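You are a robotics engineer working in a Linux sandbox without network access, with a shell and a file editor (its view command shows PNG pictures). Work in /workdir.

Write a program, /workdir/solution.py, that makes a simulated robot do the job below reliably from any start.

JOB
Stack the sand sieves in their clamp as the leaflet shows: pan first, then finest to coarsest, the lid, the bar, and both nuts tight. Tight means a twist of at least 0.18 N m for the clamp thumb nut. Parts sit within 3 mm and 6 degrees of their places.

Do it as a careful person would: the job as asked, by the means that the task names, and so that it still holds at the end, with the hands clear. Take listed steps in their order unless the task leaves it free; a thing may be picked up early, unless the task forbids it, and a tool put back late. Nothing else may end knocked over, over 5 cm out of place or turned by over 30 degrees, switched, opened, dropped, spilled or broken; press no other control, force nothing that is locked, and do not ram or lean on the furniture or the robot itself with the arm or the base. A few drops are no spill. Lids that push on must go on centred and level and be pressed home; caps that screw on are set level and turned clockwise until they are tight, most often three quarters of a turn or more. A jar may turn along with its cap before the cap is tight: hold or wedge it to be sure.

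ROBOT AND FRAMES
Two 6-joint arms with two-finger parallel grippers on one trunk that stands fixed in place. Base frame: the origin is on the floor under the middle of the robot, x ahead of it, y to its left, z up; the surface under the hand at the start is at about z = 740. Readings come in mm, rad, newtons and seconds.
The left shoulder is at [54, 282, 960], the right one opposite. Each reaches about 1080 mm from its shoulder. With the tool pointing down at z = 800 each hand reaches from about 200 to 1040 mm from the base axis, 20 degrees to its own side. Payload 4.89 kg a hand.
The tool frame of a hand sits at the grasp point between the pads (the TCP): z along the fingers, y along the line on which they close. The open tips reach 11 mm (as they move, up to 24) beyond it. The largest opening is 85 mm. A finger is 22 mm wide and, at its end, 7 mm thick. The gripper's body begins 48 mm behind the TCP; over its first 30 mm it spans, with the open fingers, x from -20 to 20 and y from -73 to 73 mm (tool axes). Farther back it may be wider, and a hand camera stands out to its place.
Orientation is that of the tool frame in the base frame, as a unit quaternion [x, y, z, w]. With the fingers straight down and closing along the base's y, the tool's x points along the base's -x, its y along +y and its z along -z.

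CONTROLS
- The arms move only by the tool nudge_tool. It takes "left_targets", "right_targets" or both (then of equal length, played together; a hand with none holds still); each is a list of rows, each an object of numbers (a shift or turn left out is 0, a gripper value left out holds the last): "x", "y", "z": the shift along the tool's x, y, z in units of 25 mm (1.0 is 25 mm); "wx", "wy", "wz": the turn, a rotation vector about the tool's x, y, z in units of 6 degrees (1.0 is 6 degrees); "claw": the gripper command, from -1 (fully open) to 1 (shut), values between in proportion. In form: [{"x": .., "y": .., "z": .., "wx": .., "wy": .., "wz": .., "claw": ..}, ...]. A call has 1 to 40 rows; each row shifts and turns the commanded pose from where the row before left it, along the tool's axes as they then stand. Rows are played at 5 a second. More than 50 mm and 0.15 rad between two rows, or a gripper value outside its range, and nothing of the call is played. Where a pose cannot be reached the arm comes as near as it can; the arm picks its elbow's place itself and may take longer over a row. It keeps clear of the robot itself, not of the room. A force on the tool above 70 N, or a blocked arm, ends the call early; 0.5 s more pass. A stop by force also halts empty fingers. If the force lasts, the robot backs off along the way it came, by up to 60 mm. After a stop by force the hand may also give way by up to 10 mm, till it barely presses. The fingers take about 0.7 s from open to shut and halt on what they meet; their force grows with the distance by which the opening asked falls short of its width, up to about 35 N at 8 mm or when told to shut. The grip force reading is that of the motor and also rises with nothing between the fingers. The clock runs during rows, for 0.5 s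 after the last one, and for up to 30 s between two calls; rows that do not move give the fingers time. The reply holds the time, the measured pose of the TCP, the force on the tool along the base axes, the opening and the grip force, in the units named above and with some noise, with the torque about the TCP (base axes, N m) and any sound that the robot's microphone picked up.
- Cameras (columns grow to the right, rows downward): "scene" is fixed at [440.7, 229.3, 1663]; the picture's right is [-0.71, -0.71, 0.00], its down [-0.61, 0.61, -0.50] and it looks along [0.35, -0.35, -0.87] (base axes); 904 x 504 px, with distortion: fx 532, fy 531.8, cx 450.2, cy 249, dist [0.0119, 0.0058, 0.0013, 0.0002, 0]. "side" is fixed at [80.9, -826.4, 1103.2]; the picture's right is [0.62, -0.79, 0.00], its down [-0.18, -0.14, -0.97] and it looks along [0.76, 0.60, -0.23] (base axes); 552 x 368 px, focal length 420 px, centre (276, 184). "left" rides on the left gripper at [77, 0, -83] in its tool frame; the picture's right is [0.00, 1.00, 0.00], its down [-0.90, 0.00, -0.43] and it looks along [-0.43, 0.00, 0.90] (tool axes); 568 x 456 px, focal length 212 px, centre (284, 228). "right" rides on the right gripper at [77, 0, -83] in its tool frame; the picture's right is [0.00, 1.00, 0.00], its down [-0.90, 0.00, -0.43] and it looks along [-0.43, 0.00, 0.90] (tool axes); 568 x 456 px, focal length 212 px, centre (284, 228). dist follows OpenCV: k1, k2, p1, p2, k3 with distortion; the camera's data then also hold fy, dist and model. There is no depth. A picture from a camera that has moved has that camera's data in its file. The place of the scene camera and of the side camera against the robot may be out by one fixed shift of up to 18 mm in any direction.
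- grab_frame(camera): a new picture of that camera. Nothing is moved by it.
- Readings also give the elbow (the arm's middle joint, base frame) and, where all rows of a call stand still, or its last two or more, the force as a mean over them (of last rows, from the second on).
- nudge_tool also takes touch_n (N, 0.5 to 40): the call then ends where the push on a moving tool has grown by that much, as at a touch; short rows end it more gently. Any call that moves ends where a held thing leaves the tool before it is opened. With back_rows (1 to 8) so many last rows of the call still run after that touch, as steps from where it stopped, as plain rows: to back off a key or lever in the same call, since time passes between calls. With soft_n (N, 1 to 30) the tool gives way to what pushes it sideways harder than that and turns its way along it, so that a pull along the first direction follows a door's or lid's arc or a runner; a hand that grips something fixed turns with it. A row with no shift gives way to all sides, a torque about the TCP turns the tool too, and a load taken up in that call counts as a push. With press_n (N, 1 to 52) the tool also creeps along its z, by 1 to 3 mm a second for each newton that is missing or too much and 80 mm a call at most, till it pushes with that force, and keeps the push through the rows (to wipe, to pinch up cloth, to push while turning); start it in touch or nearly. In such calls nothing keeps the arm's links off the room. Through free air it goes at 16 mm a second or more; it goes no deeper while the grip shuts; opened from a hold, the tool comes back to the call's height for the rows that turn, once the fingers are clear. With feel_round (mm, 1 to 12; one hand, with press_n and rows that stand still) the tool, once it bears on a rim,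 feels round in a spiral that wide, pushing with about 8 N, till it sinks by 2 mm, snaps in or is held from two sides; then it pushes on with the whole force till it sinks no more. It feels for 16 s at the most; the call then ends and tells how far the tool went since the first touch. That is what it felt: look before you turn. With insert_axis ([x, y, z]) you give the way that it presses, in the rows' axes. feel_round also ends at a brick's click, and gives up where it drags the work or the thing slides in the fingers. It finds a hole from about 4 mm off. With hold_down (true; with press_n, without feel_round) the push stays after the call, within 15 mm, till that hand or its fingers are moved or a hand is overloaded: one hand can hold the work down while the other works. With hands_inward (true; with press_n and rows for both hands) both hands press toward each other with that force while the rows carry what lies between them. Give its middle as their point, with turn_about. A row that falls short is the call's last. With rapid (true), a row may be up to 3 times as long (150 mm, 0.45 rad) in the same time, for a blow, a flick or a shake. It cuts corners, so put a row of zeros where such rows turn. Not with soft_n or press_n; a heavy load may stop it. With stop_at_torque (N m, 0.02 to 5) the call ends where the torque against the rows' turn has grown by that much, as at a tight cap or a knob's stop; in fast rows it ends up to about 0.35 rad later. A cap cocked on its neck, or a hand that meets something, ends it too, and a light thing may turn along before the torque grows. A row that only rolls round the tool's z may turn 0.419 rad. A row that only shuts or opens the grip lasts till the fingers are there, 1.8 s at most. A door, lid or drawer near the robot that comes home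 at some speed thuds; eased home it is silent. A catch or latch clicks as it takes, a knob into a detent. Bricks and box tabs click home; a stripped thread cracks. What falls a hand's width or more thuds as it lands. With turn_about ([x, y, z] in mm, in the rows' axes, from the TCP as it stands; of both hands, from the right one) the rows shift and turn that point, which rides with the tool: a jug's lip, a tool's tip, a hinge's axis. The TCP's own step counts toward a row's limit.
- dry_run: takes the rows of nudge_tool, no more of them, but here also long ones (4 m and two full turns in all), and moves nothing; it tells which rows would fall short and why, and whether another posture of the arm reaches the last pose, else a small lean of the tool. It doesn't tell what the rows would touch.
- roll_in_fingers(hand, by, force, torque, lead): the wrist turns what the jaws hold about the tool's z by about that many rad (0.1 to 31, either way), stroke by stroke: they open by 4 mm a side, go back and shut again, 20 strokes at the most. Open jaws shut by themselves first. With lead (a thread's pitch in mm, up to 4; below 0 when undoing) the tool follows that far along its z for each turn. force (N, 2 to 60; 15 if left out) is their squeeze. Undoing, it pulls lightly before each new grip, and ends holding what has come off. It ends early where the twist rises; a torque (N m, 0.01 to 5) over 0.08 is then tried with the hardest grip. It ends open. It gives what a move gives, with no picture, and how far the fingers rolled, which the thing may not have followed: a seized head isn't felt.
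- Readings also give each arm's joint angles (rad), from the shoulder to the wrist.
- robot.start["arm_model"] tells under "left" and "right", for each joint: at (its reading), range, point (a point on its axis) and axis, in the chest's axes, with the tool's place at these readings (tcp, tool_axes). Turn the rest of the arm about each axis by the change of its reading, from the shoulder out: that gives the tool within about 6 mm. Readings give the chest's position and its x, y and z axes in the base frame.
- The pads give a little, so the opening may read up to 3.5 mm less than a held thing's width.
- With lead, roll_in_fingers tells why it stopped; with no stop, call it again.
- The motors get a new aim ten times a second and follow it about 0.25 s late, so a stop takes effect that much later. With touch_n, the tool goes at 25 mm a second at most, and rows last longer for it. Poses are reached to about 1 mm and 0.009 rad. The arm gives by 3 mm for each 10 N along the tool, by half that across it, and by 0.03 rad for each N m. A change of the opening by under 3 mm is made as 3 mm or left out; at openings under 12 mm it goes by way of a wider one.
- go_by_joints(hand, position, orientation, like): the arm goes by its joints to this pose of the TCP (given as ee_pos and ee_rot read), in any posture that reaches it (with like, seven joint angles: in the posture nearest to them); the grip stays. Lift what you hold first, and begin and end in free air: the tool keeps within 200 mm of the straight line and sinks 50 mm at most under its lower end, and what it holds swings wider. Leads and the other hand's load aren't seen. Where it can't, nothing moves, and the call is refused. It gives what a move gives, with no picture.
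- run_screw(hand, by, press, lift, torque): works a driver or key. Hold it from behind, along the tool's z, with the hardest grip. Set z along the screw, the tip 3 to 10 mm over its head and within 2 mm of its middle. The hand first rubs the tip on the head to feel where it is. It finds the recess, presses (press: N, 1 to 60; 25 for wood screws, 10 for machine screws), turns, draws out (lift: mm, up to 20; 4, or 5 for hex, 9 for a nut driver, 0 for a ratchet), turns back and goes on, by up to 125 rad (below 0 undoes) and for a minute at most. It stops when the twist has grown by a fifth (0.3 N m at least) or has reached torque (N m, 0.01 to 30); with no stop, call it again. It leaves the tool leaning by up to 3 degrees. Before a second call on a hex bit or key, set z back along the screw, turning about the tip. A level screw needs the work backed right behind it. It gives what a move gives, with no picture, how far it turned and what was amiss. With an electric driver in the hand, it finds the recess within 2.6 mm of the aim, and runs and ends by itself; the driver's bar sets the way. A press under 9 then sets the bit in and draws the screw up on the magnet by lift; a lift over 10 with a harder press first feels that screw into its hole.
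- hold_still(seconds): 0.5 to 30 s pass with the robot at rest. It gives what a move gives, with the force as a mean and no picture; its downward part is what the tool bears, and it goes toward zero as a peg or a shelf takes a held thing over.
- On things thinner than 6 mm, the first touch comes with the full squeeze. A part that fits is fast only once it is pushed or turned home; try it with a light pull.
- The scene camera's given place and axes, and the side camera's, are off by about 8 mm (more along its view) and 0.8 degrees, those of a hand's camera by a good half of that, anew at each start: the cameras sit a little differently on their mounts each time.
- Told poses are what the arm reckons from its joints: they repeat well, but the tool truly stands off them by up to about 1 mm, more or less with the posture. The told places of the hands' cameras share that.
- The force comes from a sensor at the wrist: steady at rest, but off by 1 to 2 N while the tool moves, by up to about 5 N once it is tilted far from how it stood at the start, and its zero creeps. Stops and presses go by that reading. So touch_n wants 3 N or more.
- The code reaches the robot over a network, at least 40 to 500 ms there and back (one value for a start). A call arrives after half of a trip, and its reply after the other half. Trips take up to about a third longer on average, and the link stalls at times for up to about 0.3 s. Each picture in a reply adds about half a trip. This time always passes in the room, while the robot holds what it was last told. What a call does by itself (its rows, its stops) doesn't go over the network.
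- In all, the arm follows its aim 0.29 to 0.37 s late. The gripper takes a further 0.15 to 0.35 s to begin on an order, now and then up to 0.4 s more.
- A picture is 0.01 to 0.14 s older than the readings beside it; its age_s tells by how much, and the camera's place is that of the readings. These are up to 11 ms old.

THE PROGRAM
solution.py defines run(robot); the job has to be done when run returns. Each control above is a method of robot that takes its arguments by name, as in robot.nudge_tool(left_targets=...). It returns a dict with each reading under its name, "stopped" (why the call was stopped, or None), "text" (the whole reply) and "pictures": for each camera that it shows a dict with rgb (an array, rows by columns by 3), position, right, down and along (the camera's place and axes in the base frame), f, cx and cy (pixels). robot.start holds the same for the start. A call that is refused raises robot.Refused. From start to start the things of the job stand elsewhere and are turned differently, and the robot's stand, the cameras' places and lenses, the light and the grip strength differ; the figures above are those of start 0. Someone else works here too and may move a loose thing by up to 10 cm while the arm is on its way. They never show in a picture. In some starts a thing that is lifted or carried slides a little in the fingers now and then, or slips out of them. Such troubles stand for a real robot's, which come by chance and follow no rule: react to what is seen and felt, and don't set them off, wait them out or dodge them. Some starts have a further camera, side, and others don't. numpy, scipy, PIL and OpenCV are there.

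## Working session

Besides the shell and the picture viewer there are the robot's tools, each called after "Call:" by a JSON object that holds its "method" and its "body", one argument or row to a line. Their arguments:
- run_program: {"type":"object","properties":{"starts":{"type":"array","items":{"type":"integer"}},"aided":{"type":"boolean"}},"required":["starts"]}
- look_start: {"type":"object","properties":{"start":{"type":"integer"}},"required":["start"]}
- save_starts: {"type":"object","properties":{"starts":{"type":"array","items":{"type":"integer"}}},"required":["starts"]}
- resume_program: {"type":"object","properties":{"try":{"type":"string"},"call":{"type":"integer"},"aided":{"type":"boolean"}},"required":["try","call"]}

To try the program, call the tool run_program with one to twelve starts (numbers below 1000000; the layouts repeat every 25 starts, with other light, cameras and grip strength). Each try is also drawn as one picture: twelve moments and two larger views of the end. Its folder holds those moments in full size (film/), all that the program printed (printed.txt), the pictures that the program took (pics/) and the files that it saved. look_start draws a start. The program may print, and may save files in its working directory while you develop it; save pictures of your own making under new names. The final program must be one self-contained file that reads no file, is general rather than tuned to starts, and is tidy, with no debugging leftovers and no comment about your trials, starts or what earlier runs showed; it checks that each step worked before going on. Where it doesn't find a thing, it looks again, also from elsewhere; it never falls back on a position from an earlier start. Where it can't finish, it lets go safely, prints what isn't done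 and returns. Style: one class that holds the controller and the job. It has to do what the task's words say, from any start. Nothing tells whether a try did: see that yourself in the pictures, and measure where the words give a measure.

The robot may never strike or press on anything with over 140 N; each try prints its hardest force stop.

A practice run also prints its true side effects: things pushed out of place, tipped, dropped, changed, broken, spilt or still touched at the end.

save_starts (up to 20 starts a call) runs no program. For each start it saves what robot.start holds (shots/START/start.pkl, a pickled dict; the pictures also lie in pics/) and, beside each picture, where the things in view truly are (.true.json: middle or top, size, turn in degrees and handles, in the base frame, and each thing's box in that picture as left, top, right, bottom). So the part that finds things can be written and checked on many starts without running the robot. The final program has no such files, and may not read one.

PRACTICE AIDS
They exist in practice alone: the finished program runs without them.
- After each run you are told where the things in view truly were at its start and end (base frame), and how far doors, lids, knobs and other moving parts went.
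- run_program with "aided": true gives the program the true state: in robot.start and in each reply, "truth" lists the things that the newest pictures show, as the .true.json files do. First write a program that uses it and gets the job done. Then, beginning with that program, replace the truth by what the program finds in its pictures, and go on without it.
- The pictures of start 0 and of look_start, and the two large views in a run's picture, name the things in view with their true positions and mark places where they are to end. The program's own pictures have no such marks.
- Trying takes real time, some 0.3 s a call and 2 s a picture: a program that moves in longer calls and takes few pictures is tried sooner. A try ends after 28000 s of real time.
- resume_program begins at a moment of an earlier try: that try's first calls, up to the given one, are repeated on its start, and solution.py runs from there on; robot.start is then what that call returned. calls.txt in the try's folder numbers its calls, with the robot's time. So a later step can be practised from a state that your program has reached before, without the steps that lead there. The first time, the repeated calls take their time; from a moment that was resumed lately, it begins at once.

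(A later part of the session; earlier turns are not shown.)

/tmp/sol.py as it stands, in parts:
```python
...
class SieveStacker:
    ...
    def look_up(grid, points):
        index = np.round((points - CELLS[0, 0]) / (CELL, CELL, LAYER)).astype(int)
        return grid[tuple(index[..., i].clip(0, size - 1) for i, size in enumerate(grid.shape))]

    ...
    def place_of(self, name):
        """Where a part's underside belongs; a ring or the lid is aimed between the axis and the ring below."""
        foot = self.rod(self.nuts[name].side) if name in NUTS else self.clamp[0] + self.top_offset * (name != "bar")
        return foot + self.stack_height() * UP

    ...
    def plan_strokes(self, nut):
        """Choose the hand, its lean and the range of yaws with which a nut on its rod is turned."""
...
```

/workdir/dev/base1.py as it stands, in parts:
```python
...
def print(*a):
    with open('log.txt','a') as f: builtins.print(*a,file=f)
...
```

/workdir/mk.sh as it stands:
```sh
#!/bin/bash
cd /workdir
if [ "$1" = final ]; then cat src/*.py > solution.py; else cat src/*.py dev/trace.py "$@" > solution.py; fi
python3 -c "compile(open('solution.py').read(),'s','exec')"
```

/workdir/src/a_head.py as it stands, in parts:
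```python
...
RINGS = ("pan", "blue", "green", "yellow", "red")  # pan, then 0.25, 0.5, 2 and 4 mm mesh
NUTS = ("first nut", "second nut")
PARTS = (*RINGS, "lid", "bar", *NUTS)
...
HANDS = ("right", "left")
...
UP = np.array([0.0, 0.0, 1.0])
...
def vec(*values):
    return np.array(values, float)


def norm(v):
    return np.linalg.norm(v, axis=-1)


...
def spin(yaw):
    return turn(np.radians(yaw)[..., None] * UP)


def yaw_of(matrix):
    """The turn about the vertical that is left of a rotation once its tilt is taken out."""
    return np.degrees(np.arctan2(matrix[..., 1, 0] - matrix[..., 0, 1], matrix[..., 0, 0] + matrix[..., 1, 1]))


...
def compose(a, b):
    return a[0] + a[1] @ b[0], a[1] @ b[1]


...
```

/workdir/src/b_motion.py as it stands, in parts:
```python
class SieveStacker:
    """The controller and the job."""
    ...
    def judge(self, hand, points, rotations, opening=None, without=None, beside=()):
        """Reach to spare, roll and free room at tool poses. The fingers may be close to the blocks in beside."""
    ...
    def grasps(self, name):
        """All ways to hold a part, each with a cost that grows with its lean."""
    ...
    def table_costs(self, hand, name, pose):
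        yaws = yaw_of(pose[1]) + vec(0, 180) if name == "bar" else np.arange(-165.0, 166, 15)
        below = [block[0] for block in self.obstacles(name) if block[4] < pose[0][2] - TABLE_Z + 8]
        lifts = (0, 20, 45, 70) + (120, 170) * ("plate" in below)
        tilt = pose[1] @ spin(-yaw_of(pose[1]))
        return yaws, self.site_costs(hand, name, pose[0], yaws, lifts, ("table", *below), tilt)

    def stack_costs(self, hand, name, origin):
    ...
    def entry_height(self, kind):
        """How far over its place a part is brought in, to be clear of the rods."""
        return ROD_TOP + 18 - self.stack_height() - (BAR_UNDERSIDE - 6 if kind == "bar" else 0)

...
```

Call:
{"method": "run_program", "body": {
  "starts": [20,21,22,23,24,1001,2007,3013,4016,5019,6020,7023]
}}

```text
start 20: the program ran to its end; ended at 927 s after 456 calls; force stops 0; side effects: none; picture: runs/042_start20/film.png
truly, at the start (base frame, mm): sieve clamp middle [827.0, -192.0, 841.0], turned -94.0 degrees; catch pan middle [741.0, -459.0, 757.0], turned -12.0 degrees; blue sieve middle [859.0, 28.0, 757.0], turned 162.0 degrees; green sieve middle [735.0, -616.0, 757.0], turned 108.0 degrees; yellow sieve middle [729.0, 184.0, 757.0], turned 116.0 degrees; red sieve middle [1013.0, -491.0, 757.0], turned 8.0 degrees; sieve lid middle [699.0, 14.0, 753.0], turned -64.0 degrees; clamp bar middle [638.0, -259.0, 757.0], turned -102.0 degrees; clamp thumb nut middle [714.0, -140.0, 747.0], turned 66.0 degrees; clamp thumb nut middle [948.0, -327.0, 747.0], turned 29.0 degrees
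truly, at the end (base frame, mm): sieve clamp middle [827.0, -192.0, 841.0], turned -94.0 degrees; catch pan middle [827.0, -191.0, 769.0], turned 83.0 degrees; blue sieve middle [827.0, -191.0, 796.0], turned 143.0 degrees; green sieve middle [826.0, -192.0, 823.0], turned 47.0 degrees; yellow sieve middle [826.0, -192.0, 850.0], turned 122.0 degrees; red sieve middle [826.0, -191.0, 877.0], turned 10.0 degrees; sieve lid middle [826.0, -192.0, 900.0], turned -64.0 degrees; clamp bar middle [826.0, -191.0, 914.0], turned -94.0 degrees; clamp thumb nut middle [832.0, -118.0, 938.0], turned -22.0 degrees; clamp thumb nut middle [822.0, -265.0, 938.0], turned -52.0 degrees
The sieves are stacked, and both nuts held against a twist of 0.22 N m.

start 21: the program ran to its end; ended at 1051 s after 479 calls; force stops 0; side effects: none; picture: runs/042_start21/film.png
truly, at the start (base frame, mm): sieve clamp middle [877.0, -157.0, 841.0], turned 143.0 degrees; catch pan middle [665.0, -340.0, 757.0], turned -81.0 degrees; blue sieve middle [875.0, 120.0, 757.0], turned -111.0 degrees; green sieve middle [761.0, -514.0, 757.0], turned 135.0 degrees; yellow sieve middle [711.0, 282.0, 757.0], turned -178.0 degrees; red sieve middle [930.0, -377.0, 757.0], turned 18.0 degrees; sieve lid middle [696.0, 116.0, 753.0], turned 1.0 degrees; clamp bar middle [681.0, -154.0, 757.0], turned -66.0 degrees; clamp thumb nut middle [765.0, 5.0, 747.0], turned -3.0 degrees; clamp thumb nut middle [941.0, -592.0, 747.0], turned 9.0 degrees
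truly, at the end (base frame, mm): sieve clamp middle [877.0, -158.0, 841.0], turned 143.0 degrees; catch pan middle [877.0, -157.0, 769.0], turned -96.0 degrees; blue sieve middle [876.0, -158.0, 796.0], turned -95.0 degrees; green sieve middle [875.0, -158.0, 823.0], turned 126.0 degrees; yellow sieve middle [876.0, -158.0, 850.0], turned 171.0 degrees; red sieve middle [876.0, -158.0, 877.0], turned 22.0 degrees; sieve lid middle [876.0, -158.0, 900.0], turned -30.0 degrees; clamp bar middle [876.0, -157.0, 914.0], turned -37.0 degrees; clamp thumb nut middle [818.0, -113.0, 938.0], turned -62.0 degrees; clamp thumb nut middle [935.0, -203.0, 938.0], turned -51.0 degrees
The sieves are stacked, and both nuts held against a twist of 0.22 N m.

start 22: the program ran to its end; ended at 996 s after 513 calls; force stops 0; side effects: none; picture: runs/042_start22/film.png
truly, at the start (base frame, mm): sieve clamp middle [880.0, -132.0, 841.0], turned -19.0 degrees; catch pan middle [658.0, -386.0, 757.0], turned -58.0 degrees; blue sieve middle [888.0, 98.0, 757.0], turned -85.0 degrees; green sieve middle [706.0, -602.0, 757.0], turned -4.0 degrees; yellow sieve middle [709.0, 171.0, 757.0], turned 172.0 degrees; red sieve middle [953.0, -360.0, 757.0], turned 114.0 degrees; sieve lid middle [648.0, 21.0, 753.0], turned 0.0 degrees; clamp bar middle [671.0, -177.0, 757.0], turned 41.0 degrees; clamp thumb nut middle [670.0, 273.0, 747.0], turned -56.0 degrees; clamp thumb nut middle [809.0, -499.0, 747.0], turned -18.0 degrees
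truly, at the end (base frame, mm): sieve clamp middle [881.0, -137.0, 841.0], turned -17.0 degrees; catch pan middle [881.0, -137.0, 769.0], turned -61.0 degrees; blue sieve middle [881.0, -137.0, 796.0], turned -23.0 degrees; green sieve middle [881.0, -138.0, 823.0], turned 6.0 degrees; yellow sieve middle [880.0, -138.0, 850.0], turned 139.0 degrees; red sieve middle [880.0, -138.0, 877.0], turned 111.0 degrees; sieve lid middle [881.0, -138.0, 900.0], turned -17.0 degrees; clamp bar middle [880.0, -137.0, 914.0], turned -17.0 degrees; clamp thumb nut middle [952.0, -159.0, 938.0], turned -142.0 degrees; clamp thumb nut middle [810.0, -115.0, 938.0], turned -69.0 degrees
The sieves are stacked, and both nuts held against a twist of 0.22 N m.

start 23: the program ran to its end; ended at 977 s after 503 calls; force stops 0; side effects: none; picture: runs/042_start23/film.png
truly, at the start (base frame, mm): sieve clamp middle [906.0, -120.0, 841.0], turned -96.0 degrees; catch pan middle [791.0, -365.0, 757.0], turned -118.0 degrees; blue sieve middle [1040.0, 88.0, 757.0], turned -32.0 degrees; green sieve middle [771.0, -583.0, 757.0], turned 76.0 degrees; yellow sieve middle [788.0, 266.0, 757.0], turned 8.0 degrees; red sieve middle [939.0, -325.0, 757.0], turned 168.0 degrees; sieve lid middle [820.0, 70.0, 753.0], turned -83.0 degrees; clamp bar middle [770.0, -150.0, 757.0], turned -75.0 degrees; clamp thumb nut middle [711.0, 8.0, 747.0], turned -178.0 degrees; clamp thumb nut middle [901.0, -543.0, 747.0], turned 125.0 degrees
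truly, at the end (base frame, mm): sieve clamp middle [905.0, -120.0, 841.0], turned -96.0 degrees; catch pan middle [905.0, -120.0, 769.0], turned -46.0 degrees; blue sieve middle [905.0, -121.0, 796.0], turned -49.0 degrees; green sieve middle [905.0, -120.0, 823.0], turned 163.0 degrees; yellow sieve middle [905.0, -121.0, 850.0], turned -6.0 degrees; red sieve middle [905.0, -120.0, 877.0], turned -145.0 degrees; sieve lid middle [904.0, -120.0, 900.0], turned -86.0 degrees; clamp bar middle [905.0, -119.0, 914.0], turned 84.0 degrees; clamp thumb nut middle [898.0, -193.0, 938.0], turned 109.0 degrees; clamp thumb nut middle [913.0, -46.0, 938.0], turned 70.0 degrees
The sieves are stacked, and both nuts held against a twist of 0.22 N m.

start 24: the program ran to its end; ended at 457 s after 250 calls; force stops 0; side effects: none; picture: runs/042_start24/film.png
truly, at the start (base frame, mm): sieve clamp middle [908.0, -206.0, 841.0], turned 104.0 degrees; catch pan middle [757.0, -428.0, 757.0], turned -65.0 degrees; blue sieve middle [949.0, 15.0, 757.0], turned 1.0 degrees; green sieve middle [714.0, -597.0, 757.0], turned -1.0 degrees; yellow sieve middle [792.0, 85.0, 757.0], turned 81.0 degrees; red sieve middle [961.0, -475.0, 757.0], turned 25.0 degrees; sieve lid middle [701.0, -56.0, 753.0], turned -20.0 degrees; clamp bar middle [703.0, -186.0, 757.0], turned 166.0 degrees; clamp thumb nut middle [853.0, 198.0, 747.0], turned -53.0 degrees; clamp thumb nut middle [808.0, -583.0, 747.0], turned -175.0 degrees
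truly, at the end (base frame, mm): sieve clamp middle [908.0, -206.0, 841.0], turned 104.0 degrees; catch pan middle [908.0, -206.0, 769.0], turned -121.0 degrees; blue sieve middle [908.0, -206.0, 796.0], turned -24.0 degrees; green sieve middle [908.0, -205.0, 823.0], turned -42.0 degrees; yellow sieve middle [907.0, -205.0, 850.0], turned -5.0 degrees; red sieve middle [907.0, -205.0, 877.0], turned 13.0 degrees; sieve lid middle [908.0, -206.0, 900.0], turned -65.0 degrees; clamp bar middle [703.0, -186.0, 757.0], turned 166.0 degrees; clamp thumb nut middle [853.0, 198.0, 747.0], turned -53.0 degrees; clamp thumb nut middle [808.0, -583.0, 747.0], turned -175.0 degrees
Not done: no hand can bring the bar to its place. Not in place: bar, first nut, second nut. The nuts are not known to be tight.

start 1001: the program ran to its end; ended at 1032 s after 502 calls; force stops 0; side effects: none; picture: runs/042_start1001/film.png
truly, at the start (base frame, mm): sieve clamp middle [863.0, -125.0, 841.0], turned 23.0 degrees; catch pan middle [662.0, -342.0, 757.0], turned -72.0 degrees; blue sieve middle [836.0, 312.0, 757.0], turned -176.0 degrees; green sieve middle [753.0, -526.0, 757.0], turned -38.0 degrees; yellow sieve middle [659.0, 103.0, 757.0], turned -45.0 degrees; red sieve middle [925.0, -328.0, 757.0], turned 124.0 degrees; sieve lid middle [916.0, 167.0, 753.0], turned 14.0 degrees; clamp bar middle [808.0, 85.0, 757.0], turned -95.0 degrees; clamp thumb nut middle [623.0, 244.0, 747.0], turned 79.0 degrees; clamp thumb nut middle [763.0, -273.0, 747.0], turned 58.0 degrees
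truly, at the end (base frame, mm): sieve clamp middle [863.0, -125.0, 841.0], turned 23.0 degrees; catch pan middle [862.0, -124.0, 769.0], turned -61.0 degrees; blue sieve middle [862.0, -124.0, 796.0], turned 152.0 degrees; green sieve middle [862.0, -124.0, 823.0], turned -12.0 degrees; yellow sieve middle [863.0, -125.0, 850.0], turned -44.0 degrees; red sieve middle [862.0, -126.0, 877.0], turned 123.0 degrees; sieve lid middle [863.0, -126.0, 900.0], turned 19.0 degrees; clamp bar middle [864.0, -125.0, 914.0], turned -157.0 degrees; clamp thumb nut middle [795.0, -153.0, 938.0], turned -52.0 degrees; clamp thumb nut middle [931.0, -96.0, 938.0], turned -19.0 degrees
The sieves are stacked, and both nuts held against a twist of 0.22 N m.

start 2007: the program ran to its end; ended at 1322 s after 820 calls; force stops 0; side effects: none; picture: runs/042_start2007/film.png
truly, at the start (base frame, mm): sieve clamp middle [887.0, -148.0, 841.0], turned 2.0 degrees; catch pan middle [721.0, -322.0, 757.0], turned 99.0 degrees; blue sieve middle [999.0, 85.0, 757.0], turned -83.0 degrees; green sieve middle [745.0, -529.0, 757.0], turned -157.0 degrees; yellow sieve middle [838.0, 250.0, 757.0], turned 122.0 degrees; red sieve middle [941.0, -329.0, 757.0], turned -94.0 degrees; sieve lid middle [752.0, 8.0, 753.0], turned 87.0 degrees; clamp bar middle [697.0, -154.0, 757.0], turned -122.0 degrees; clamp thumb nut middle [874.0, 18.0, 747.0], turned -159.0 degrees; clamp thumb nut middle [895.0, -585.0, 747.0], turned 130.0 degrees
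truly, at the end (base frame, mm): sieve clamp middle [887.0, -148.0, 841.0], turned 2.0 degrees; catch pan middle [888.0, -148.0, 769.0], turned 107.0 degrees; blue sieve middle [888.0, -147.0, 796.0], turned -111.0 degrees; green sieve middle [888.0, -148.0, 823.0], turned -119.0 degrees; yellow sieve middle [887.0, -149.0, 850.0], turned 23.0 degrees; red sieve middle [887.0, -148.0, 877.0], turned -100.0 degrees; sieve lid middle [887.0, -149.0, 900.0], turned 82.0 degrees; clamp bar middle [886.0, -149.0, 914.0], turned -178.0 degrees; clamp thumb nut middle [961.0, -146.0, 938.0], turned 151.0 degrees; clamp thumb nut middle [813.0, -151.0, 938.0], turned 72.0 degrees
The sieves are stacked, and both nuts held against a twist of 0.22 N m.

start 3013: the program ran to its end; ended at 1223 s after 533 calls; force stops 0; side effects: none; picture: runs/042_start3013/film.png
truly, at the start (base frame, mm): sieve clamp middle [907.0, -184.0, 841.0], turned -128.0 degrees; catch pan middle [738.0, -378.0, 757.0], turned -85.0 degrees; blue sieve middle [886.0, 50.0, 757.0], turned -165.0 degrees; green sieve middle [745.0, -569.0, 757.0], turned 82.0 degrees; yellow sieve middle [789.0, 193.0, 757.0], turned 6.0 degrees; red sieve middle [985.0, -391.0, 757.0], turned 163.0 degrees; sieve lid middle [694.0, 42.0, 753.0], turned 5.0 degrees; clamp bar middle [742.0, -140.0, 757.0], turned -84.0 degrees; clamp thumb nut middle [999.0, 198.0, 747.0], turned -134.0 degrees; clamp thumb nut middle [899.0, -623.0, 747.0], turned -150.0 degrees
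truly, at the end (base frame, mm): sieve clamp middle [906.0, -183.0, 841.0], turned -128.0 degrees; catch pan middle [907.0, -183.0, 769.0], turned -42.0 degrees; blue sieve middle [906.0, -184.0, 796.0], turned 161.0 degrees; green sieve middle [905.0, -183.0, 823.0], turned 139.0 degrees; yellow sieve middle [906.0, -183.0, 850.0], turned -38.0 degrees; red sieve middle [906.0, -183.0, 877.0], turned -139.0 degrees; sieve lid middle [906.0, -183.0, 900.0], turned -15.0 degrees; clamp bar middle [906.0, -184.0, 914.0], turned -128.0 degrees; clamp thumb nut middle [952.0, -125.0, 938.0], turned 120.0 degrees; clamp thumb nut middle [861.0, -241.0, 938.0], turned -167.0 degrees
The sieves are stacked, and both nuts held against a twist of 0.22 N m.

start 4016: the program ran to its end; ended at 1223 s after 534 calls; force stops 0; side effects: none; picture: runs/042_start4016/film.png
truly, at the start (base frame, mm): sieve clamp middle [913.0, -143.0, 841.0], turned 86.0 degrees; catch pan middle [707.0, -370.0, 757.0], turned -12.0 degrees; blue sieve middle [950.0, 57.0, 757.0], turned -90.0 degrees; green sieve middle [950.0, -554.0, 757.0], turned -88.0 degrees; yellow sieve middle [750.0, 283.0, 757.0], turned -14.0 degrees; red sieve middle [898.0, -365.0, 757.0], turned -13.0 degrees; sieve lid middle [746.0, 58.0, 753.0], turned 148.0 degrees; clamp bar middle [742.0, -133.0, 757.0], turned -101.0 degrees; clamp thumb nut middle [881.0, 190.0, 747.0], turned -142.0 degrees; clamp thumb nut middle [820.0, -518.0, 747.0], turned -21.0 degrees
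truly, at the end (base frame, mm): sieve clamp middle [913.0, -143.0, 841.0], turned 86.0 degrees; catch pan middle [912.0, -143.0, 769.0], turned 59.0 degrees; blue sieve middle [913.0, -143.0, 796.0], turned -98.0 degrees; green sieve middle [912.0, -143.0, 823.0], turned -5.0 degrees; yellow sieve middle [912.0, -144.0, 850.0], turned -47.0 degrees; red sieve middle [912.0, -143.0, 877.0], turned -58.0 degrees; sieve lid middle [913.0, -143.0, 900.0], turned 158.0 degrees; clamp bar middle [912.0, -142.0, 914.0], turned -94.0 degrees; clamp thumb nut middle [918.0, -69.0, 938.0], turned 95.0 degrees; clamp thumb nut middle [907.0, -217.0, 938.0], turned -59.0 degrees
The sieves are stacked, and both nuts held against a twist of 0.22 N m.

start 5019: the program ran to its end; ended at 989 s after 473 calls; force stops 0; side effects: none; picture: runs/042_start5019/film.png
truly, at the start (base frame, mm): sieve clamp middle [920.0, -239.0, 841.0], turned 76.0 degrees; catch pan middle [702.0, -484.0, 757.0], turned 123.0 degrees; blue sieve middle [886.0, -15.0, 757.0], turned -62.0 degrees; green sieve middle [764.0, -699.0, 757.0], turned 163.0 degrees; yellow sieve middle [724.0, 108.0, 757.0], turned -149.0 degrees; red sieve middle [866.0, -436.0, 757.0], turned 96.0 degrees; sieve lid middle [725.0, -77.0, 753.0], turned 142.0 degrees; clamp bar middle [742.0, -271.0, 757.0], turned 97.0 degrees; clamp thumb nut middle [885.0, 120.0, 747.0], turned -83.0 degrees; clamp thumb nut middle [817.0, -576.0, 747.0], turned 169.0 degrees
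truly, at the end (base frame, mm): sieve clamp middle [920.0, -239.0, 841.0], turned 76.0 degrees; catch pan middle [919.0, -239.0, 769.0], turned -152.0 degrees; blue sieve middle [919.0, -239.0, 796.0], turned -66.0 degrees; green sieve middle [920.0, -239.0, 823.0], turned -95.0 degrees; yellow sieve middle [919.0, -240.0, 850.0], turned -109.0 degrees; red sieve middle [919.0, -239.0, 877.0], turned 153.0 degrees; sieve lid middle [919.0, -239.0, 900.0], turned 157.0 degrees; clamp bar middle [919.0, -240.0, 914.0], turned -104.0 degrees; clamp thumb nut middle [938.0, -168.0, 938.0], turned 157.0 degrees; clamp thumb nut middle [901.0, -311.0, 938.0], turned 116.0 degrees
The sieves are stacked, and both nuts held against a twist of 0.22 N m.

start 6020: the program ran to its end; ended at 923 s after 434 calls; force stops 0; side effects: none; picture: runs/042_start6020/film.png
truly, at the start (base frame, mm): sieve clamp middle [827.0, -192.0, 841.0], turned -94.0 degrees; catch pan middle [741.0, -459.0, 757.0], turned -12.0 degrees; blue sieve middle [859.0, 28.0, 757.0], turned 162.0 degrees; green sieve middle [735.0, -616.0, 757.0], turned 108.0 degrees; yellow sieve middle [729.0, 184.0, 757.0], turned 116.0 degrees; red sieve middle [1013.0, -491.0, 757.0], turned 8.0 degrees; sieve lid middle [699.0, 14.0, 753.0], turned -64.0 degrees; clamp bar middle [638.0, -259.0, 757.0], turned -102.0 degrees; clamp thumb nut middle [714.0, -140.0, 747.0], turned 66.0 degrees; clamp thumb nut middle [948.0, -327.0, 747.0], turned 29.0 degrees
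truly, at the end (base frame, mm): sieve clamp middle [827.0, -192.0, 841.0], turned -94.0 degrees; catch pan middle [827.0, -192.0, 769.0], turned 84.0 degrees; blue sieve middle [827.0, -191.0, 796.0], turned -93.0 degrees; green sieve middle [826.0, -191.0, 823.0], turned -132.0 degrees; yellow sieve middle [826.0, -192.0, 850.0], turned 124.0 degrees; red sieve middle [826.0, -192.0, 877.0], turned 12.0 degrees; sieve lid middle [826.0, -192.0, 900.0], turned -64.0 degrees; clamp bar middle [827.0, -191.0, 914.0], turned -94.0 degrees; clamp thumb nut middle [832.0, -118.0, 938.0], turned -14.0 degrees; clamp thumb nut middle [822.0, -266.0, 938.0], turned -92.0 degrees
The sieves are stacked, and both nuts held against a twist of 0.22 N m.

start 7023: the program ran to its end; ended at 1032 s after 514 calls; force stops 0; side effects: none; picture: runs/042_start7023/film.png
truly, at the start (base frame, mm): sieve clamp middle [906.0, -120.0, 841.0], turned -96.0 degrees; catch pan middle [791.0, -365.0, 757.0], turned -118.0 degrees; blue sieve middle [1040.0, 88.0, 757.0], turned -32.0 degrees; green sieve middle [771.0, -583.0, 757.0], turned 76.0 degrees; yellow sieve middle [788.0, 266.0, 757.0], turned 8.0 degrees; red sieve middle [939.0, -325.0, 757.0], turned 168.0 degrees; sieve lid middle [820.0, 70.0, 753.0], turned -83.0 degrees; clamp bar middle [770.0, -150.0, 757.0], turned -75.0 degrees; clamp thumb nut middle [711.0, 8.0, 747.0], turned -178.0 degrees; clamp thumb nut middle [901.0, -543.0, 747.0], turned 125.0 degrees
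truly, at the end (base frame, mm): sieve clamp middle [906.0, -120.0, 841.0], turned -96.0 degrees; catch pan middle [904.0, -120.0, 769.0], turned -50.0 degrees; blue sieve middle [905.0, -121.0, 796.0], turned -50.0 degrees; green sieve middle [905.0, -121.0, 823.0], turned 162.0 degrees; yellow sieve middle [905.0, -120.0, 850.0], turned 3.0 degrees; red sieve middle [904.0, -120.0, 877.0], turned -144.0 degrees; sieve lid middle [905.0, -120.0, 900.0], turned -75.0 degrees; clamp bar middle [905.0, -120.0, 914.0], turned 84.0 degrees; clamp thumb nut middle [898.0, -194.0, 938.0], turned 116.0 degrees; clamp thumb nut middle [913.0, -47.0, 938.0], turned 72.0 degrees
The sieves are stacked, and both nuts held against a twist of 0.22 N m.
```

View /workdir/runs/042_start24/film.png

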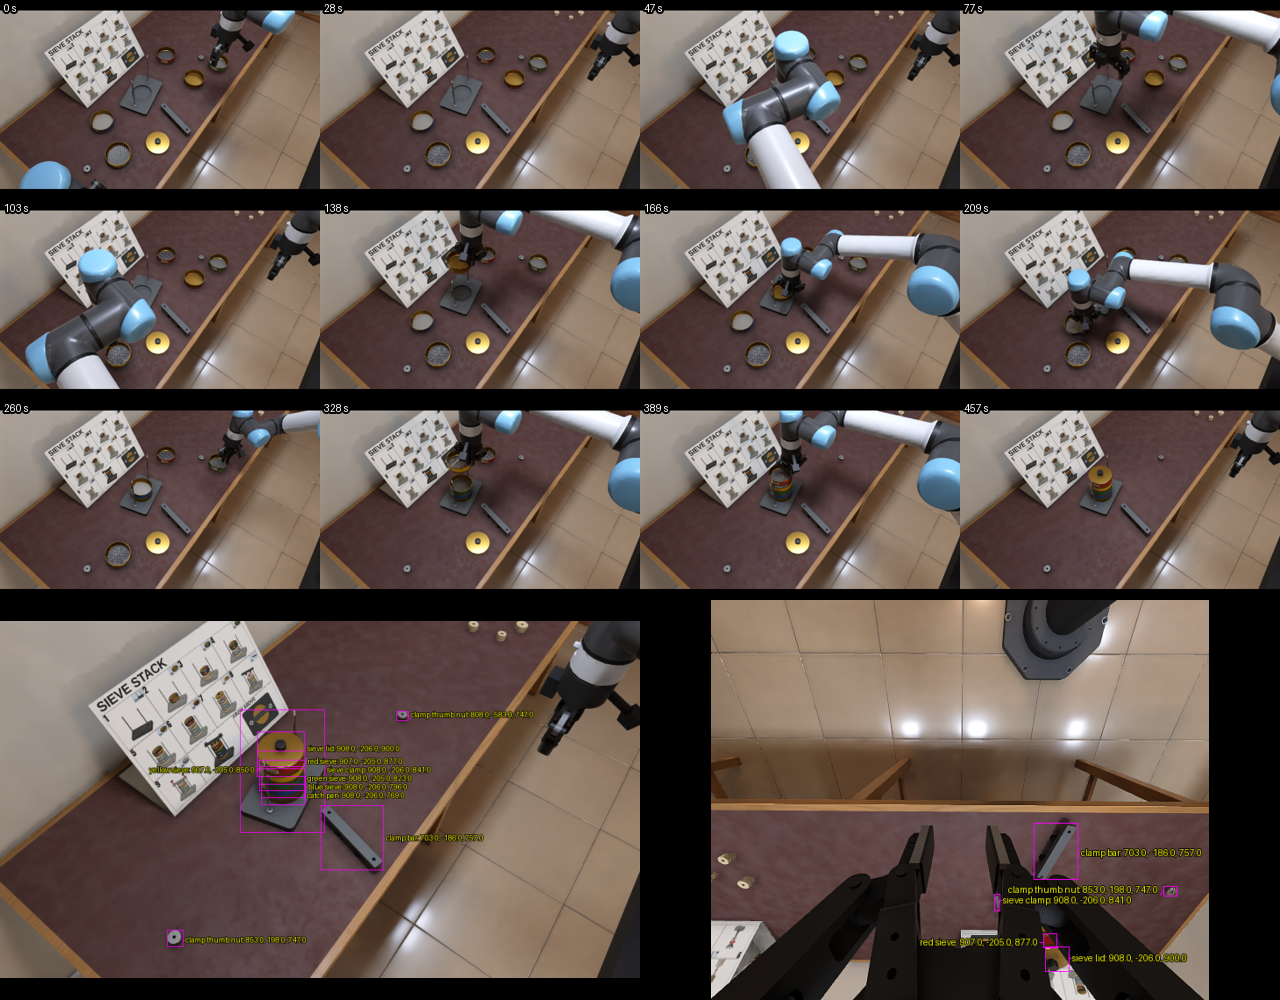

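```bash
cd /workdir && cp solution.py final_v1.py && ./mk.sh && ls runs/042_start2007 && head -5 runs/042_start2007/calls.txt | cut -c1-200; cat dev/inh.py | head -30
```

```text
calls.txt
film
film.png
pics
printed.txt
solution.py
1 2.5 s nudge_tool
2 5.3 s nudge_tool
3 5.3 s grab_frame
4 7.8 s nudge_tool
5 7.8 s grab_frame
from rig import *
import os,glob,time,collections
from multiprocessing import Pool
NAMES={'catch pan':'pan','blue sieve':'blue','green sieve':'green','yellow sieve':'yellow','red sieve':'red','sieve lid':'lid','clamp bar':'bar','sieve clamp':'clamp'}
def truth(d,name,near):
    tr=[t for t in d['truth'] or [] if NAMES.get(t['name'])==name or (name in NUTS and 'nut' in t['name'])]
    return tr and min(tr,key=lambda t:norm(vec(*t['centre'])-near))
def one(run):
    out=[]
    for f in sorted(glob.glob(f'../runs/{run}/p*.pkl')):
        k=int(f[-7:-4])
        if not pickle.load(open(f,'rb'))['tag'].startswith('check_load'): continue
        S,v=at(run,k); load=S.load[v.hand]; t=truth(v.d,load.name,compose(v.tool,load.seat)[0])
        if not t: continue
        pinch=vec(0,0,TIP-10); res=[]
        for x,z,sw in [(x,z,0) for x in (0,-8,8,-16,16) for z in (0,-8,8,16)]+[(0,0,s) for s in (12,-12,25,-25)]:
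            R=turn(vec(0,np.radians(sw),0)); th=Record(name=load.name,pose=compose(v.tool,compose((pinch-R@pinch+(x,0,z),R),load.seat)),spread=IN_HAND)
            S.fit([v],[th],(12,4,2)); e=norm(placed(th.pose,vec(0,0,t['size'][2]/2))-t['centre'])
            res.append((S.belief(th,.4 if load.name in NUTS else .5)>.05,th.hits,e,norm(th.pose[0]-compose(v.tool,load.seat)[0])))
        out.append((run,k,load.name,np.array(res)))
    return out
if __name__=='__main__':
    runs=[r for r in sorted(os.listdir('../runs')) if r[:3] in('025','026','028')]
    R=sum(Pool(4).map(one,runs),[]); pickle.dump(R,open('/tmp/inh.pkl','wb'))

    def pick(a,pen): return np.argmax(a[:,1]-pen*a[:,3]+1000*a[:,0])
    for kind in ('ring','lid','bar','nut'):
        rs=[r for r in R if kind_of(r[2])==kind and not(r[0][-3:]=='142' and r[1]>90)]
        for pen in (.6,.9,1.2,1.5): print(kind,pen,np.percentile([r[3][pick(r[3],pen),2] for r in rs],[50,90,99,100]))
    for r in R:
```

Call:
{"method": "run_program", "body": {
  "starts": [24,2007,22,49],
  "aided": true
}}

```text
start 24: the program ran to its end; ended at 430 s after 238 calls; force stops 0; side effects: none; picture: runs/043_start24/film.png
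truly, at the start (base frame, mm): sieve clamp middle [908.0, -206.0, 841.0], turned 104.0 degrees; catch pan middle [757.0, -428.0, 757.0], turned -65.0 degrees; blue sieve middle [949.0, 15.0, 757.0], turned 1.0 degrees; green sieve middle [714.0, -597.0, 757.0], turned -1.0 degrees; yellow sieve middle [792.0, 85.0, 757.0], turned 81.0 degrees; red sieve middle [961.0, -475.0, 757.0], turned 25.0 degrees; sieve lid middle [701.0, -56.0, 753.0], turned -20.0 degrees; clamp bar middle [703.0, -186.0, 757.0], turned 166.0 degrees; clamp thumb nut middle [853.0, 198.0, 747.0], turned -53.0 degrees; clamp thumb nut middle [808.0, -583.0, 747.0], turned -175.0 degrees
truly, at the end (base frame, mm): sieve clamp middle [908.0, -206.0, 841.0], turned 104.0 degrees; catch pan middle [908.0, -206.0, 769.0], turned -121.0 degrees; blue sieve middle [908.0, -206.0, 796.0], turned -40.0 degrees; green sieve middle [907.0, -205.0, 823.0], turned -43.0 degrees; yellow sieve middle [907.0, -205.0, 850.0], turned -4.0 degrees; red sieve middle [906.0, -206.0, 877.0], turned 13.0 degrees; sieve lid middle [907.0, -206.0, 900.0], turned -64.0 degrees; clamp bar middle [703.0, -186.0, 757.0], turned 166.0 degrees; clamp thumb nut middle [853.0, 198.0, 747.0], turned -53.0 degrees; clamp thumb nut middle [808.0, -583.0, 747.0], turned -175.0 degrees
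Not done: no hand can bring the bar to its place. Not in place: bar, first nut, second nut. The nuts are not known to be tight.

start 2007: the program ran to its end; ended at 1253 s after 746 calls; force stops 0; side effects: none; picture: runs/043_start2007/film.png
truly, at the start (base frame, mm): sieve clamp middle [887.0, -148.0, 841.0], turned 2.0 degrees; catch pan middle [721.0, -322.0, 757.0], turned 99.0 degrees; blue sieve middle [999.0, 85.0, 757.0], turned -83.0 degrees; green sieve middle [745.0, -529.0, 757.0], turned -157.0 degrees; yellow sieve middle [838.0, 250.0, 757.0], turned 122.0 degrees; red sieve middle [941.0, -329.0, 757.0], turned -94.0 degrees; sieve lid middle [752.0, 8.0, 753.0], turned 87.0 degrees; clamp bar middle [697.0, -154.0, 757.0], turned -122.0 degrees; clamp thumb nut middle [874.0, 18.0, 747.0], turned -159.0 degrees; clamp thumb nut middle [895.0, -585.0, 747.0], turned 130.0 degrees
truly, at the end (base frame, mm): sieve clamp middle [887.0, -148.0, 841.0], turned 2.0 degrees; catch pan middle [888.0, -149.0, 769.0], turned 108.0 degrees; blue sieve middle [889.0, -150.0, 796.0], turned -113.0 degrees; green sieve middle [888.0, -150.0, 823.0], turned -121.0 degrees; yellow sieve middle [887.0, -150.0, 850.0], turned 2.0 degrees; red sieve middle [887.0, -149.0, 877.0], turned -117.0 degrees; sieve lid middle [887.0, -149.0, 900.0], turned 81.0 degrees; clamp bar middle [887.0, -149.0, 914.0], turned -178.0 degrees; clamp thumb nut middle [961.0, -146.0, 938.0], turned 148.0 degrees; clamp thumb nut middle [813.0, -151.0, 938.0], turned 76.0 degrees
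The sieves are stacked, and both nuts held against a twist of 0.22 N m.

start 22: the program ran to its end; ended at 975 s after 512 calls; force stops 0; side effects: none; picture: runs/043_start22/film.png
truly, at the start (base frame, mm): sieve clamp middle [880.0, -132.0, 841.0], turned -19.0 degrees; catch pan middle [658.0, -386.0, 757.0], turned -58.0 degrees; blue sieve middle [888.0, 98.0, 757.0], turned -85.0 degrees; green sieve middle [706.0, -602.0, 757.0], turned -4.0 degrees; yellow sieve middle [709.0, 171.0, 757.0], turned 172.0 degrees; red sieve middle [953.0, -360.0, 757.0], turned 114.0 degrees; sieve lid middle [648.0, 21.0, 753.0], turned 0.0 degrees; clamp bar middle [671.0, -177.0, 757.0], turned 41.0 degrees; clamp thumb nut middle [670.0, 273.0, 747.0], turned -56.0 degrees; clamp thumb nut middle [809.0, -499.0, 747.0], turned -18.0 degrees
truly, at the end (base frame, mm): sieve clamp middle [880.0, -133.0, 841.0], turned -19.0 degrees; catch pan middle [879.0, -133.0, 769.0], turned -65.0 degrees; blue sieve middle [879.0, -133.0, 796.0], turned -24.0 degrees; green sieve middle [879.0, -134.0, 823.0], turned 4.0 degrees; yellow sieve middle [878.0, -134.0, 850.0], turned 121.0 degrees; red sieve middle [878.0, -134.0, 877.0], turned 109.0 degrees; sieve lid middle [879.0, -134.0, 900.0], turned -20.0 degrees; clamp bar middle [879.0, -133.0, 914.0], turned -19.0 degrees; clamp thumb nut middle [949.0, -158.0, 938.0], turned -154.0 degrees; clamp thumb nut middle [810.0, -108.0, 938.0], turned -76.0 degrees
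The sieves are stacked, and both nuts held against a twist of 0.22 N m.

start 49: the program ran to its end; ended at 419 s after 212 calls; force stops 0; side effects: none; picture: runs/043_start49/film.png
truly, at the start (base frame, mm): sieve clamp middle [908.0, -205.0, 841.0], turned 104.0 degrees; catch pan middle [757.0, -428.0, 757.0], turned -65.0 degrees; blue sieve middle [949.0, 15.0, 757.0], turned 1.0 degrees; green sieve middle [714.0, -597.0, 757.0], turned 0.0 degrees; yellow sieve middle [792.0, 85.0, 757.0], turned 81.0 degrees; red sieve middle [961.0, -475.0, 757.0], turned 25.0 degrees; sieve lid middle [701.0, -56.0, 753.0], turned -20.0 degrees; clamp bar middle [703.0, -186.0, 757.0], turned 166.0 degrees; clamp thumb nut middle [853.0, 198.0, 747.0], turned -53.0 degrees; clamp thumb nut middle [808.0, -582.0, 747.0], turned -174.0 degrees
truly, at the end (base frame, mm): sieve clamp middle [908.0, -205.0, 841.0], turned 104.0 degrees; catch pan middle [909.0, -205.0, 769.0], turned -120.0 degrees; blue sieve middle [908.0, -205.0, 796.0], turned -40.0 degrees; green sieve middle [908.0, -205.0, 823.0], turned -41.0 degrees; yellow sieve middle [907.0, -205.0, 850.0], turned -4.0 degrees; red sieve middle [907.0, -206.0, 877.0], turned 24.0 degrees; sieve lid middle [907.0, -206.0, 900.0], turned -64.0 degrees; clamp bar middle [703.0, -186.0, 757.0], turned 166.0 degrees; clamp thumb nut middle [853.0, 198.0, 747.0], turned -53.0 degrees; clamp thumb nut middle [808.0, -582.0, 747.0], turned -174.0 degrees
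Not done: no hand can bring the bar to its place. Not in place: bar, first nut, second nut. The nuts are not known to be tight.
```

```bash
cd /workdir && grep -v lowered runs/043_start24/log.txt | cut -c1-260; grep -v lowered runs/043_start2007/log.txt | cut -c1-200 | tail -22; ls runs/043_start24/state*; cd dev; cat > why.py <<'E'
import sys,glob,pickle,numpy as np
np.set_printoptions(precision=0,suppress=True,linewidth=200)
exec(''.join(open(f).read() for f in sorted(glob.glob('/workdir/src/*.py'))))
def load(path):
    s=SieveStacker.__new__(SieveStacker); vars(s).update(pickle.load(open(path,'rb'))); s.clutter=s.clutter.astype(np.float32); s.margin=s.margin.astype(float)
    s.state={'left_finger_gap':44,'right_finger_gap':44}; return s
def states(run): return sorted(glob.glob(f'/workdir/runs/{run}/state_*.pkl'),key=lambda f:int(f.split('_')[-1][:-4]))
if __name__=='__main__':
    S=load(states(sys.argv[1])[-1]); name='bar'; print(S.shoulder,S.clamp[0],yaw_of(S.clamp[1]))
    o=S.place_of(name); lifts=np.linspace(0,S.entry_height('bar'),3)
    for h in HANDS:
        print(h,'pick',S.table_costs(h,name,S.parts[name])[1].min(1))
        for g in S.grasps(name)[:9]:
            out=[]
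            for yaw in yaw_of(S.clamp[1])+vec(0,180):
                p=compose((o,spin(yaw)),g.pose); P=p[0]+np.outer(lifts,UP); R=np.array([p[1]]*3)
                v=S.judge(h,P,R,44,name,('table','plate','stack')); c=S.clutter; S.clutter=np.full((1,1,1),np.inf); w=S.judge(h,P,R,44,name,('table','plate','stack')); S.clutter=c
                out.append('yaw %4.0f slack %4.0f roll %4.0f room %4.0f (%4.0f)'%(yaw,v.slack.min(),v.roll.max(),v.room.min(),w.room.min()))
            print('  ',g.lean,*out,sep=' | ')
E
python3 why.py 043_start24
```

```text
[26 t50 p11] register pan(756,-427)0.63 gre(714,-596)0.95 yel(792,85)0.82 red(961,-475)0.78 fir(808,-582)0.96 blu(949,15)0.68 lid(701,-55)1.00 bar(703,-185)0.97 cla(908,-205)0.86
[52 t106 p23] register pan(757,-428)0.62 gre(714,-596)0.96 red(961,-475)0.82 yel(792,85)0.79 blu(949,15)0.72 fir(808,-582)0.96 fir(853,199)0.94 lid(700,-55)0.99 bar(703,-185)0.97 cla(908,-205)0.87
[52 t106 p23] PLAN pan ('right', 'lean', 0, -15, -70, False, 'cost 0.8') 0.6s
[81 t165 p30] PLAN blue ('right', 'lean', 20, 0, -40, False, 'cost 2.4') 0.5s
[112 t223 p37] PLAN green ('right', 'lean', 0, -30, -70, False, 'cost 0.8') 0.5s
[141 t272 p44] PLAN yellow ('right', 'lean', 0, 15, -70, False, 'cost 0.5') 0.5s
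[174 t328 p51] PLAN red ('right', 'lean', 0, -30, -40, False, 'cost 0.2') 0.5s
[205 t377 p58] PLAN lid ('right', 'lean', 10, 15, -30, False, 'cost 0.9') 0.1s
[237 t426 p65] PLAN bar None 1.1s
[238 t430 p65] END 6  335s
[366 t474 p69] PLAN yellow ('right', 'lean', 30, 60, -40, False, 'cost 4.0') 0.5s
[392 t515 p76] PLAN red ('right', 'lean', 0, -15, -20, False, 'cost 0.1') 0.4s
[402 t529 p79]    STOP travel stopped in row 5 (right hand): the held thing left the tool; the commanded pose is now the measured one F [0.0, 0.0, 0.1] gap 0.0
[402 t529 p79]    SOUND ['heard: thud']
[404 t532 p79] SEARCH red check_load gap 14.1
[410 t542 p82] register red(928,-344)0.86 fir(895,-586)0.96 fir(874,17)0.93 bar(697,-155)0.94 lid(752,6)0.94 cla(888,-149)0.91
[410 t542 p82]    found [928.0, -344.0, 740.0] err [1.0, -1.0, 0.0] tilt 0/0
[410 t542 p82] PLAN red ('right', 'lean', 0, 0, -20, False, 'cost 0.1') 0.4s
[436 t581 p88]    held nest red d [0.7, 0.1, 3.7] 2 err [1.0, -0.0, -0.0] tilt 2/2
[441 t587 p89] PLAN lid ('right', 'lean', 10, 15, 10, False, 'cost 0.8') 0.1s
[469 t626 p96] PLAN bar ('right', 'lean', 10, 59, 2, False, 'cost 1.0') 0.0s
[481 t646 p100]    held bring bar d [-0.1, -0.1, -4.7] 0 err [0.0, -1.0, 0.0] tilt 1/0
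[495 t664 p104] PLAN first nut ('right', 'lean', 30, 30, 10, False, 'cost 3.2') 0.1s
[495 t664 p104] PLAN second nut ('right', 'lean', 0, -15, 10, False, 'cost 0.4') 0.1s
[495 t664 p104] PLAN first nut ('left', 'lean', 20, -15, -40, False, 'cost 2.0') 0.1s
[495 t664 p104] PLAN second nut ('right', 'lean', 20, -15, 10, False, 'cost 1.9') 0.1s
[495 t664 p104] PLAN first nut ('right', 'lean', 30, 30, 10, False, 'cost 3.2') 0.1s
[521 t696 p111] STROKES first nut right lean 30 70.0 110.0
[608 t909 p112] PLAN second nut ('right', 'lean', 0, -15, 10, False, 'cost 0.4') 0.1s
[636 t947 p119] STROKES second nut right lean 0 100.0 180.0
[683 t1106 p120] TIGHTEN
[746 t1253 p126] END 9 -(3,4,y-62) -(-8,-3,y-23) 10(17,-16,y157) 21(2,-23,y-157) 10(21,-18,y76) 0(-9,-4,y155)  1210s
runs/043_start24/state_112.pkl
runs/043_start24/state_141.pkl
runs/043_start24/state_174.pkl
runs/043_start24/state_205.pkl
runs/043_start24/state_237.pkl
runs/043_start24/state_52.pkl
runs/043_start24/state_81.pkl
{'right': array([  60., -420.,  960.]), 'left': array([ 60., 420., 960.])} [ 908. -205.  740.] 104.35654339071047
right pick [0. 0. 0. 0. 0. 0. 0. 0. 2. 1. 0. 0. 0. 0. 0. 1. 0. 0. 0. 0. 1.]
   | 0 | yaw  104 slack    5 roll   99 room   49 (  49) | yaw  284 slack    5 roll   81 room   49 (  49)
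   | 10 | yaw  104 slack    3 roll  102 room   50 (  50) | yaw  284 slack    5 roll   84 room   50 (  50)
   | 20 | yaw  104 slack    1 roll  106 room   50 (  50) | yaw  284 slack    6 roll   87 room   50 (  50)
   | 30 | yaw  104 slack   -1 roll  110 room   43 (  43) | yaw  284 slack    6 roll   89 room   43 (  43)
   | 38 | yaw  104 slack   -4 roll  114 room   33 (  33) | yaw  284 slack    6 roll   92 room   33 (  33)
   | 46 | yaw  104 slack   -8 roll  119 room   24 (  24) | yaw  284 slack    6 roll   95 room   24 (  24)
   | -15 | yaw  104 slack    5 roll   95 room   50 (  50) | yaw  284 slack    2 roll   76 room   50 (  50)
   | -30 | yaw  104 slack    6 roll   91 room   41 (  41) | yaw  284 slack   -1 roll   70 room   41 (  41)
   | -45 | yaw  104 slack    6 roll   86 room   25 (  25) | yaw  284 slack   -8 roll   62 room   25 (  25)
left pick [ 0.  0.  0.  0.  0.  0.  2.  2. inf  0.  0.  0. inf inf inf  1.  0.  0.  0.  0.  1.]
   | 0 | yaw  104 slack -166 roll  133 room   49 (  49) | yaw  284 slack -166 roll   47 room   49 (  49)
   | 10 | yaw  104 slack -204 roll  136 room   50 (  50) | yaw  284 slack -130 roll   48 room   50 (  50)
   | 20 | yaw  104 slack -241 roll  138 room   50 (  50) | yaw  284 slack  -95 roll   49 room   50 (  50)
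   | 30 | yaw  104 slack -276 roll  142 room   43 (  43) | yaw  284 slack  -62 roll   48 room   43 (  43)
   | 38 | yaw  104 slack -305 roll  146 room   33 (  33) | yaw  284 slack  -37 roll   47 room   33 (  33)
   | 46 | yaw  104 slack -332 roll  150 room   24 (  24) | yaw  284 slack  -16 roll   45 room   24 (  24)
   | -15 | yaw  104 slack -112 roll  132 room   50 (  50) | yaw  284 slack -222 roll   43 room   50 (  50)
   | -30 | yaw  104 slack  -62 roll  132 room   41 (  41) | yaw  284 slack -276 roll   38 room   41 (  41)
   | -45 | yaw  104 slack  -19 roll  135 room   25 (  25) | yaw  284 slack -329 roll   31 room   25 (  25)
```

```bash
cd /workdir/dev; cat > lay.py <<'E'
from why import *
import os
L={}
for r in sorted(os.listdir('../runs'),reverse=True):
    if not r[:3].isdigit() or '_start' not in r or int(r[:3])<34: continue
    try: n=int(r.split('start')[1])
    except: continue
    st=states(r)
    if st and n%25 not in L:
        S=load(st[0])
        if not S.stacked and len(S.parts)==9: L[n%25]=st[0]
if __name__=='__main__':
  for k in sorted(L):
    S=load(L[k]); c=S.clamp[0]
    print(k,S.shoulder['right'],c[:2],'yaw %4.0f'%(yaw_of(S.clamp[1])%180),'r %.0f'%norm((c-S.shoulder['right'])[:2]),'clut %.0f'%S.look_up(S.clutter,c+100*UP),'edge %.0f'%S.look_up(S.margin,c),'far',[int(min(norm((p[0]-s)[:2]) for s in S.shoulder.values())) for p in (S.parts[n] for n in PARTS)])
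E
python3 lay.py; cat > mc1.py <<'E'
from lay import *
from multiprocessing import Pool
S=load(L[24]); S.clutter=np.full((1,1,1),np.inf); S.parts={}
def f(a):
    r,yaw=a; d=spin(17.)[:,0]; S.clamp=(vec(*(S.shoulder['right']+r*d)[:2],740),spin(17.+yaw)); out=''
    for i,n in enumerate(PARTS[:7]):
        if n in RINGS[1:4]: continue
        S.stacked=list(PARTS[:i]); c=min(S.stack_costs(h,n,S.place_of(n))[1].min() for h in HANDS)
        out+=n[0].upper() if not np.isfinite(c) else '.'
    S.stacked=list(PARTS[:7])
    for side in (1,-1):
        S.nuts={NUTS[0]:Record(name=NUTS[0],side=side,turned=0)}
        try: S.plan_strokes(S.nuts[NUTS[0]]); out+='.' if S.nuts[NUTS[0]].span>60 else 'n'
        except RuntimeError: out+='N'
    return out
R=range(840,1001,20); Y=range(0,180,15)
res=Pool(4).map(f,[(r,y) for r in R for y in Y])
print('    ',*['%6d'%y for y in Y])
for i,r in enumerate(R): print('%4d'%r,*res[i*len(Y):(i+1)*len(Y)])
E
python3 mc1.py
```

```text
0 [  60. -420.  960.] [ 864. -201.] yaw   90 r 834 clut 232 edge 216 far [680, 911, 869, 752, 924, 741, 983, 823, 903]
1 [  60. -420.  960.] [ 862. -125.] yaw   23 r 855 clut 172 edge 172 far [606, 784, 700, 677, 870, 891, 819, 588, 718]
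2 [  60. -420.  960.] [ 855. -223.] yaw    0 r 819 clut 223 edge 208 far [723, 881, 724, 939, 938, 810, 614, 836, 764]
3 [  60. -420.  960.] [ 765. -236.] yaw   82 r 729 clut 249 edge 168 far [633, 866, 689, 658, 825, 719, 623, 824, 861]
4 [  60. -420.  960.] [ 883. -267.] yaw  102 r 837 clut 156 edge 156 far [637, 860, 730, 709, 841, 689, 647, 881, 917]
5 [  60. -420.  960.] [ 856. -112.] yaw   80 r 854 clut 212 edge 212 far [726, 672, 744, 891, 918, 768, 668, 616, 700]
6 [  60. -420.  960.] [ 887. -163.] yaw  131 r 866 clut 188 edge 188 far [683, 909, 694, 729, 852, 1023, 678, 819, 792]
7 [  60. -420.  960.] [ 888. -149.] yaw    2 r 871 clut 172 edge 172 far [669, 998, 694, 797, 886, 806, 690, 908, 851]
8 [  60. -420.  960.] [ 834. -193.] yaw   97 r 806 clut 200 edge 200 far [617, 848, 669, 680, 821, 715, 704, 771, 848]
9 [  60. -420.  960.] [ 889. -195.] yaw   74 r 859 clut 148 edge 148 far [671, 907, 869, 653, 842, 727, 682, 656, 779]
10 [  60. -420.  960.] [ 921. -237.] yaw   93 r 881 clut 225 edge 224 far [698, 969, 820, 730, 905, 814, 729, 912, 919]
11 [  60. -420.  960.] [ 842. -167.] yaw   93 r 822 clut 196 edge 196 far [628, 835, 743, 697, 797, 695, 684, 929, 881]
12 [  60. -420.  960.] [ 903. -264.] yaw    9 r 858 clut 176 edge 176 far [744, 870, 774, 752, 907, 725, 718, 728, 866]
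13 [  60. -420.  960.] [ 906. -185.] yaw   51 r 879 clut 160 edge 160 far [679, 906, 700, 764, 924, 738, 736, 965, 862]
14 [  60. -420.  960.] [ 814. -251.] yaw   90 r 773 clut 140 edge 140 far [641, 845, 679, 645, 797, 723, 613, 637, 835]
15 [  60. -420.  960.] [ 823. -170.] yaw   84 r 803 clut 252 edge 180 far [656, 929, 787, 685, 938, 773, 699, 817, 841]
16 [  60. -420.  960.] [ 912. -143.] yaw   86 r 897 clut 172 edge 172 far [648, 960, 899, 703, 840, 774, 739, 851, 765]
17 [  60. -420.  960.] [ 896. -118.] yaw   63 r 889 clut 158 edge 158 far [609, 845, 821, 651, 766, 880, 754, 646, 946]
18 [  60. -420.  960.] [ 888. -341.] yaw    4 r 832 clut 157 edge 157 far [620, 807, 709, 966, 870, 662, 682, 742, 905]
19 [  60. -420.  960.] [ 920. -239.] yaw   76 r 878 clut 157 edge 157 far [645, 920, 758, 733, 806, 748, 697, 773, 877]
22 [  60. -420.  960.] [ 880. -133.] yaw  161 r 869 clut 151 edge 151 far [599, 889, 671, 695, 895, 711, 658, 628, 754]
24 [  60. -420.  960.] [ 907. -205.] yaw  104 r 874 clut 156 edge 156 far [696, 977, 677, 805, 902, 736, 683, 822, 765]
          0     15     30     45     60     75     90    105    120    135    150    165
 840 ...... ...... ...... ...... ...... ...... ...... ...... ...... ...... ...... ......
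 860 ...... ...... ...... ...... ...... ...... ...... ...... ...... ...... ...... ......
 880 ...... ...... ...... ...... ...... ...... ...... ...... ...... ...... ...... ......
 900 ...... ...... ...... ...... ...... ...... ...B.. ...... ...... ...... ...... ......
 920 ...... ...... ....n. ...... ...... ...... ...B.. ...... ...... ...... ...... ......
 940 ....n. ....n. ....n. ...... ...... ...B.. ...B.. ...B.. ...... ...... .....n .....n
 960 ....N. ....N. ....n. ....n. ...... ...B.. ...B.. ...B.. ...... .....n .....n .....N
 980 ....N. ....N. ....N. ....n. ...Bn. ...B.. ...B.. ...B.. ...B.. .....n .....N .....N
1000 ....N. ....N. ....N. ....N. ...Bn. ...B.. ...B.. ...B.. ...B.n .....N .....N .....N
```

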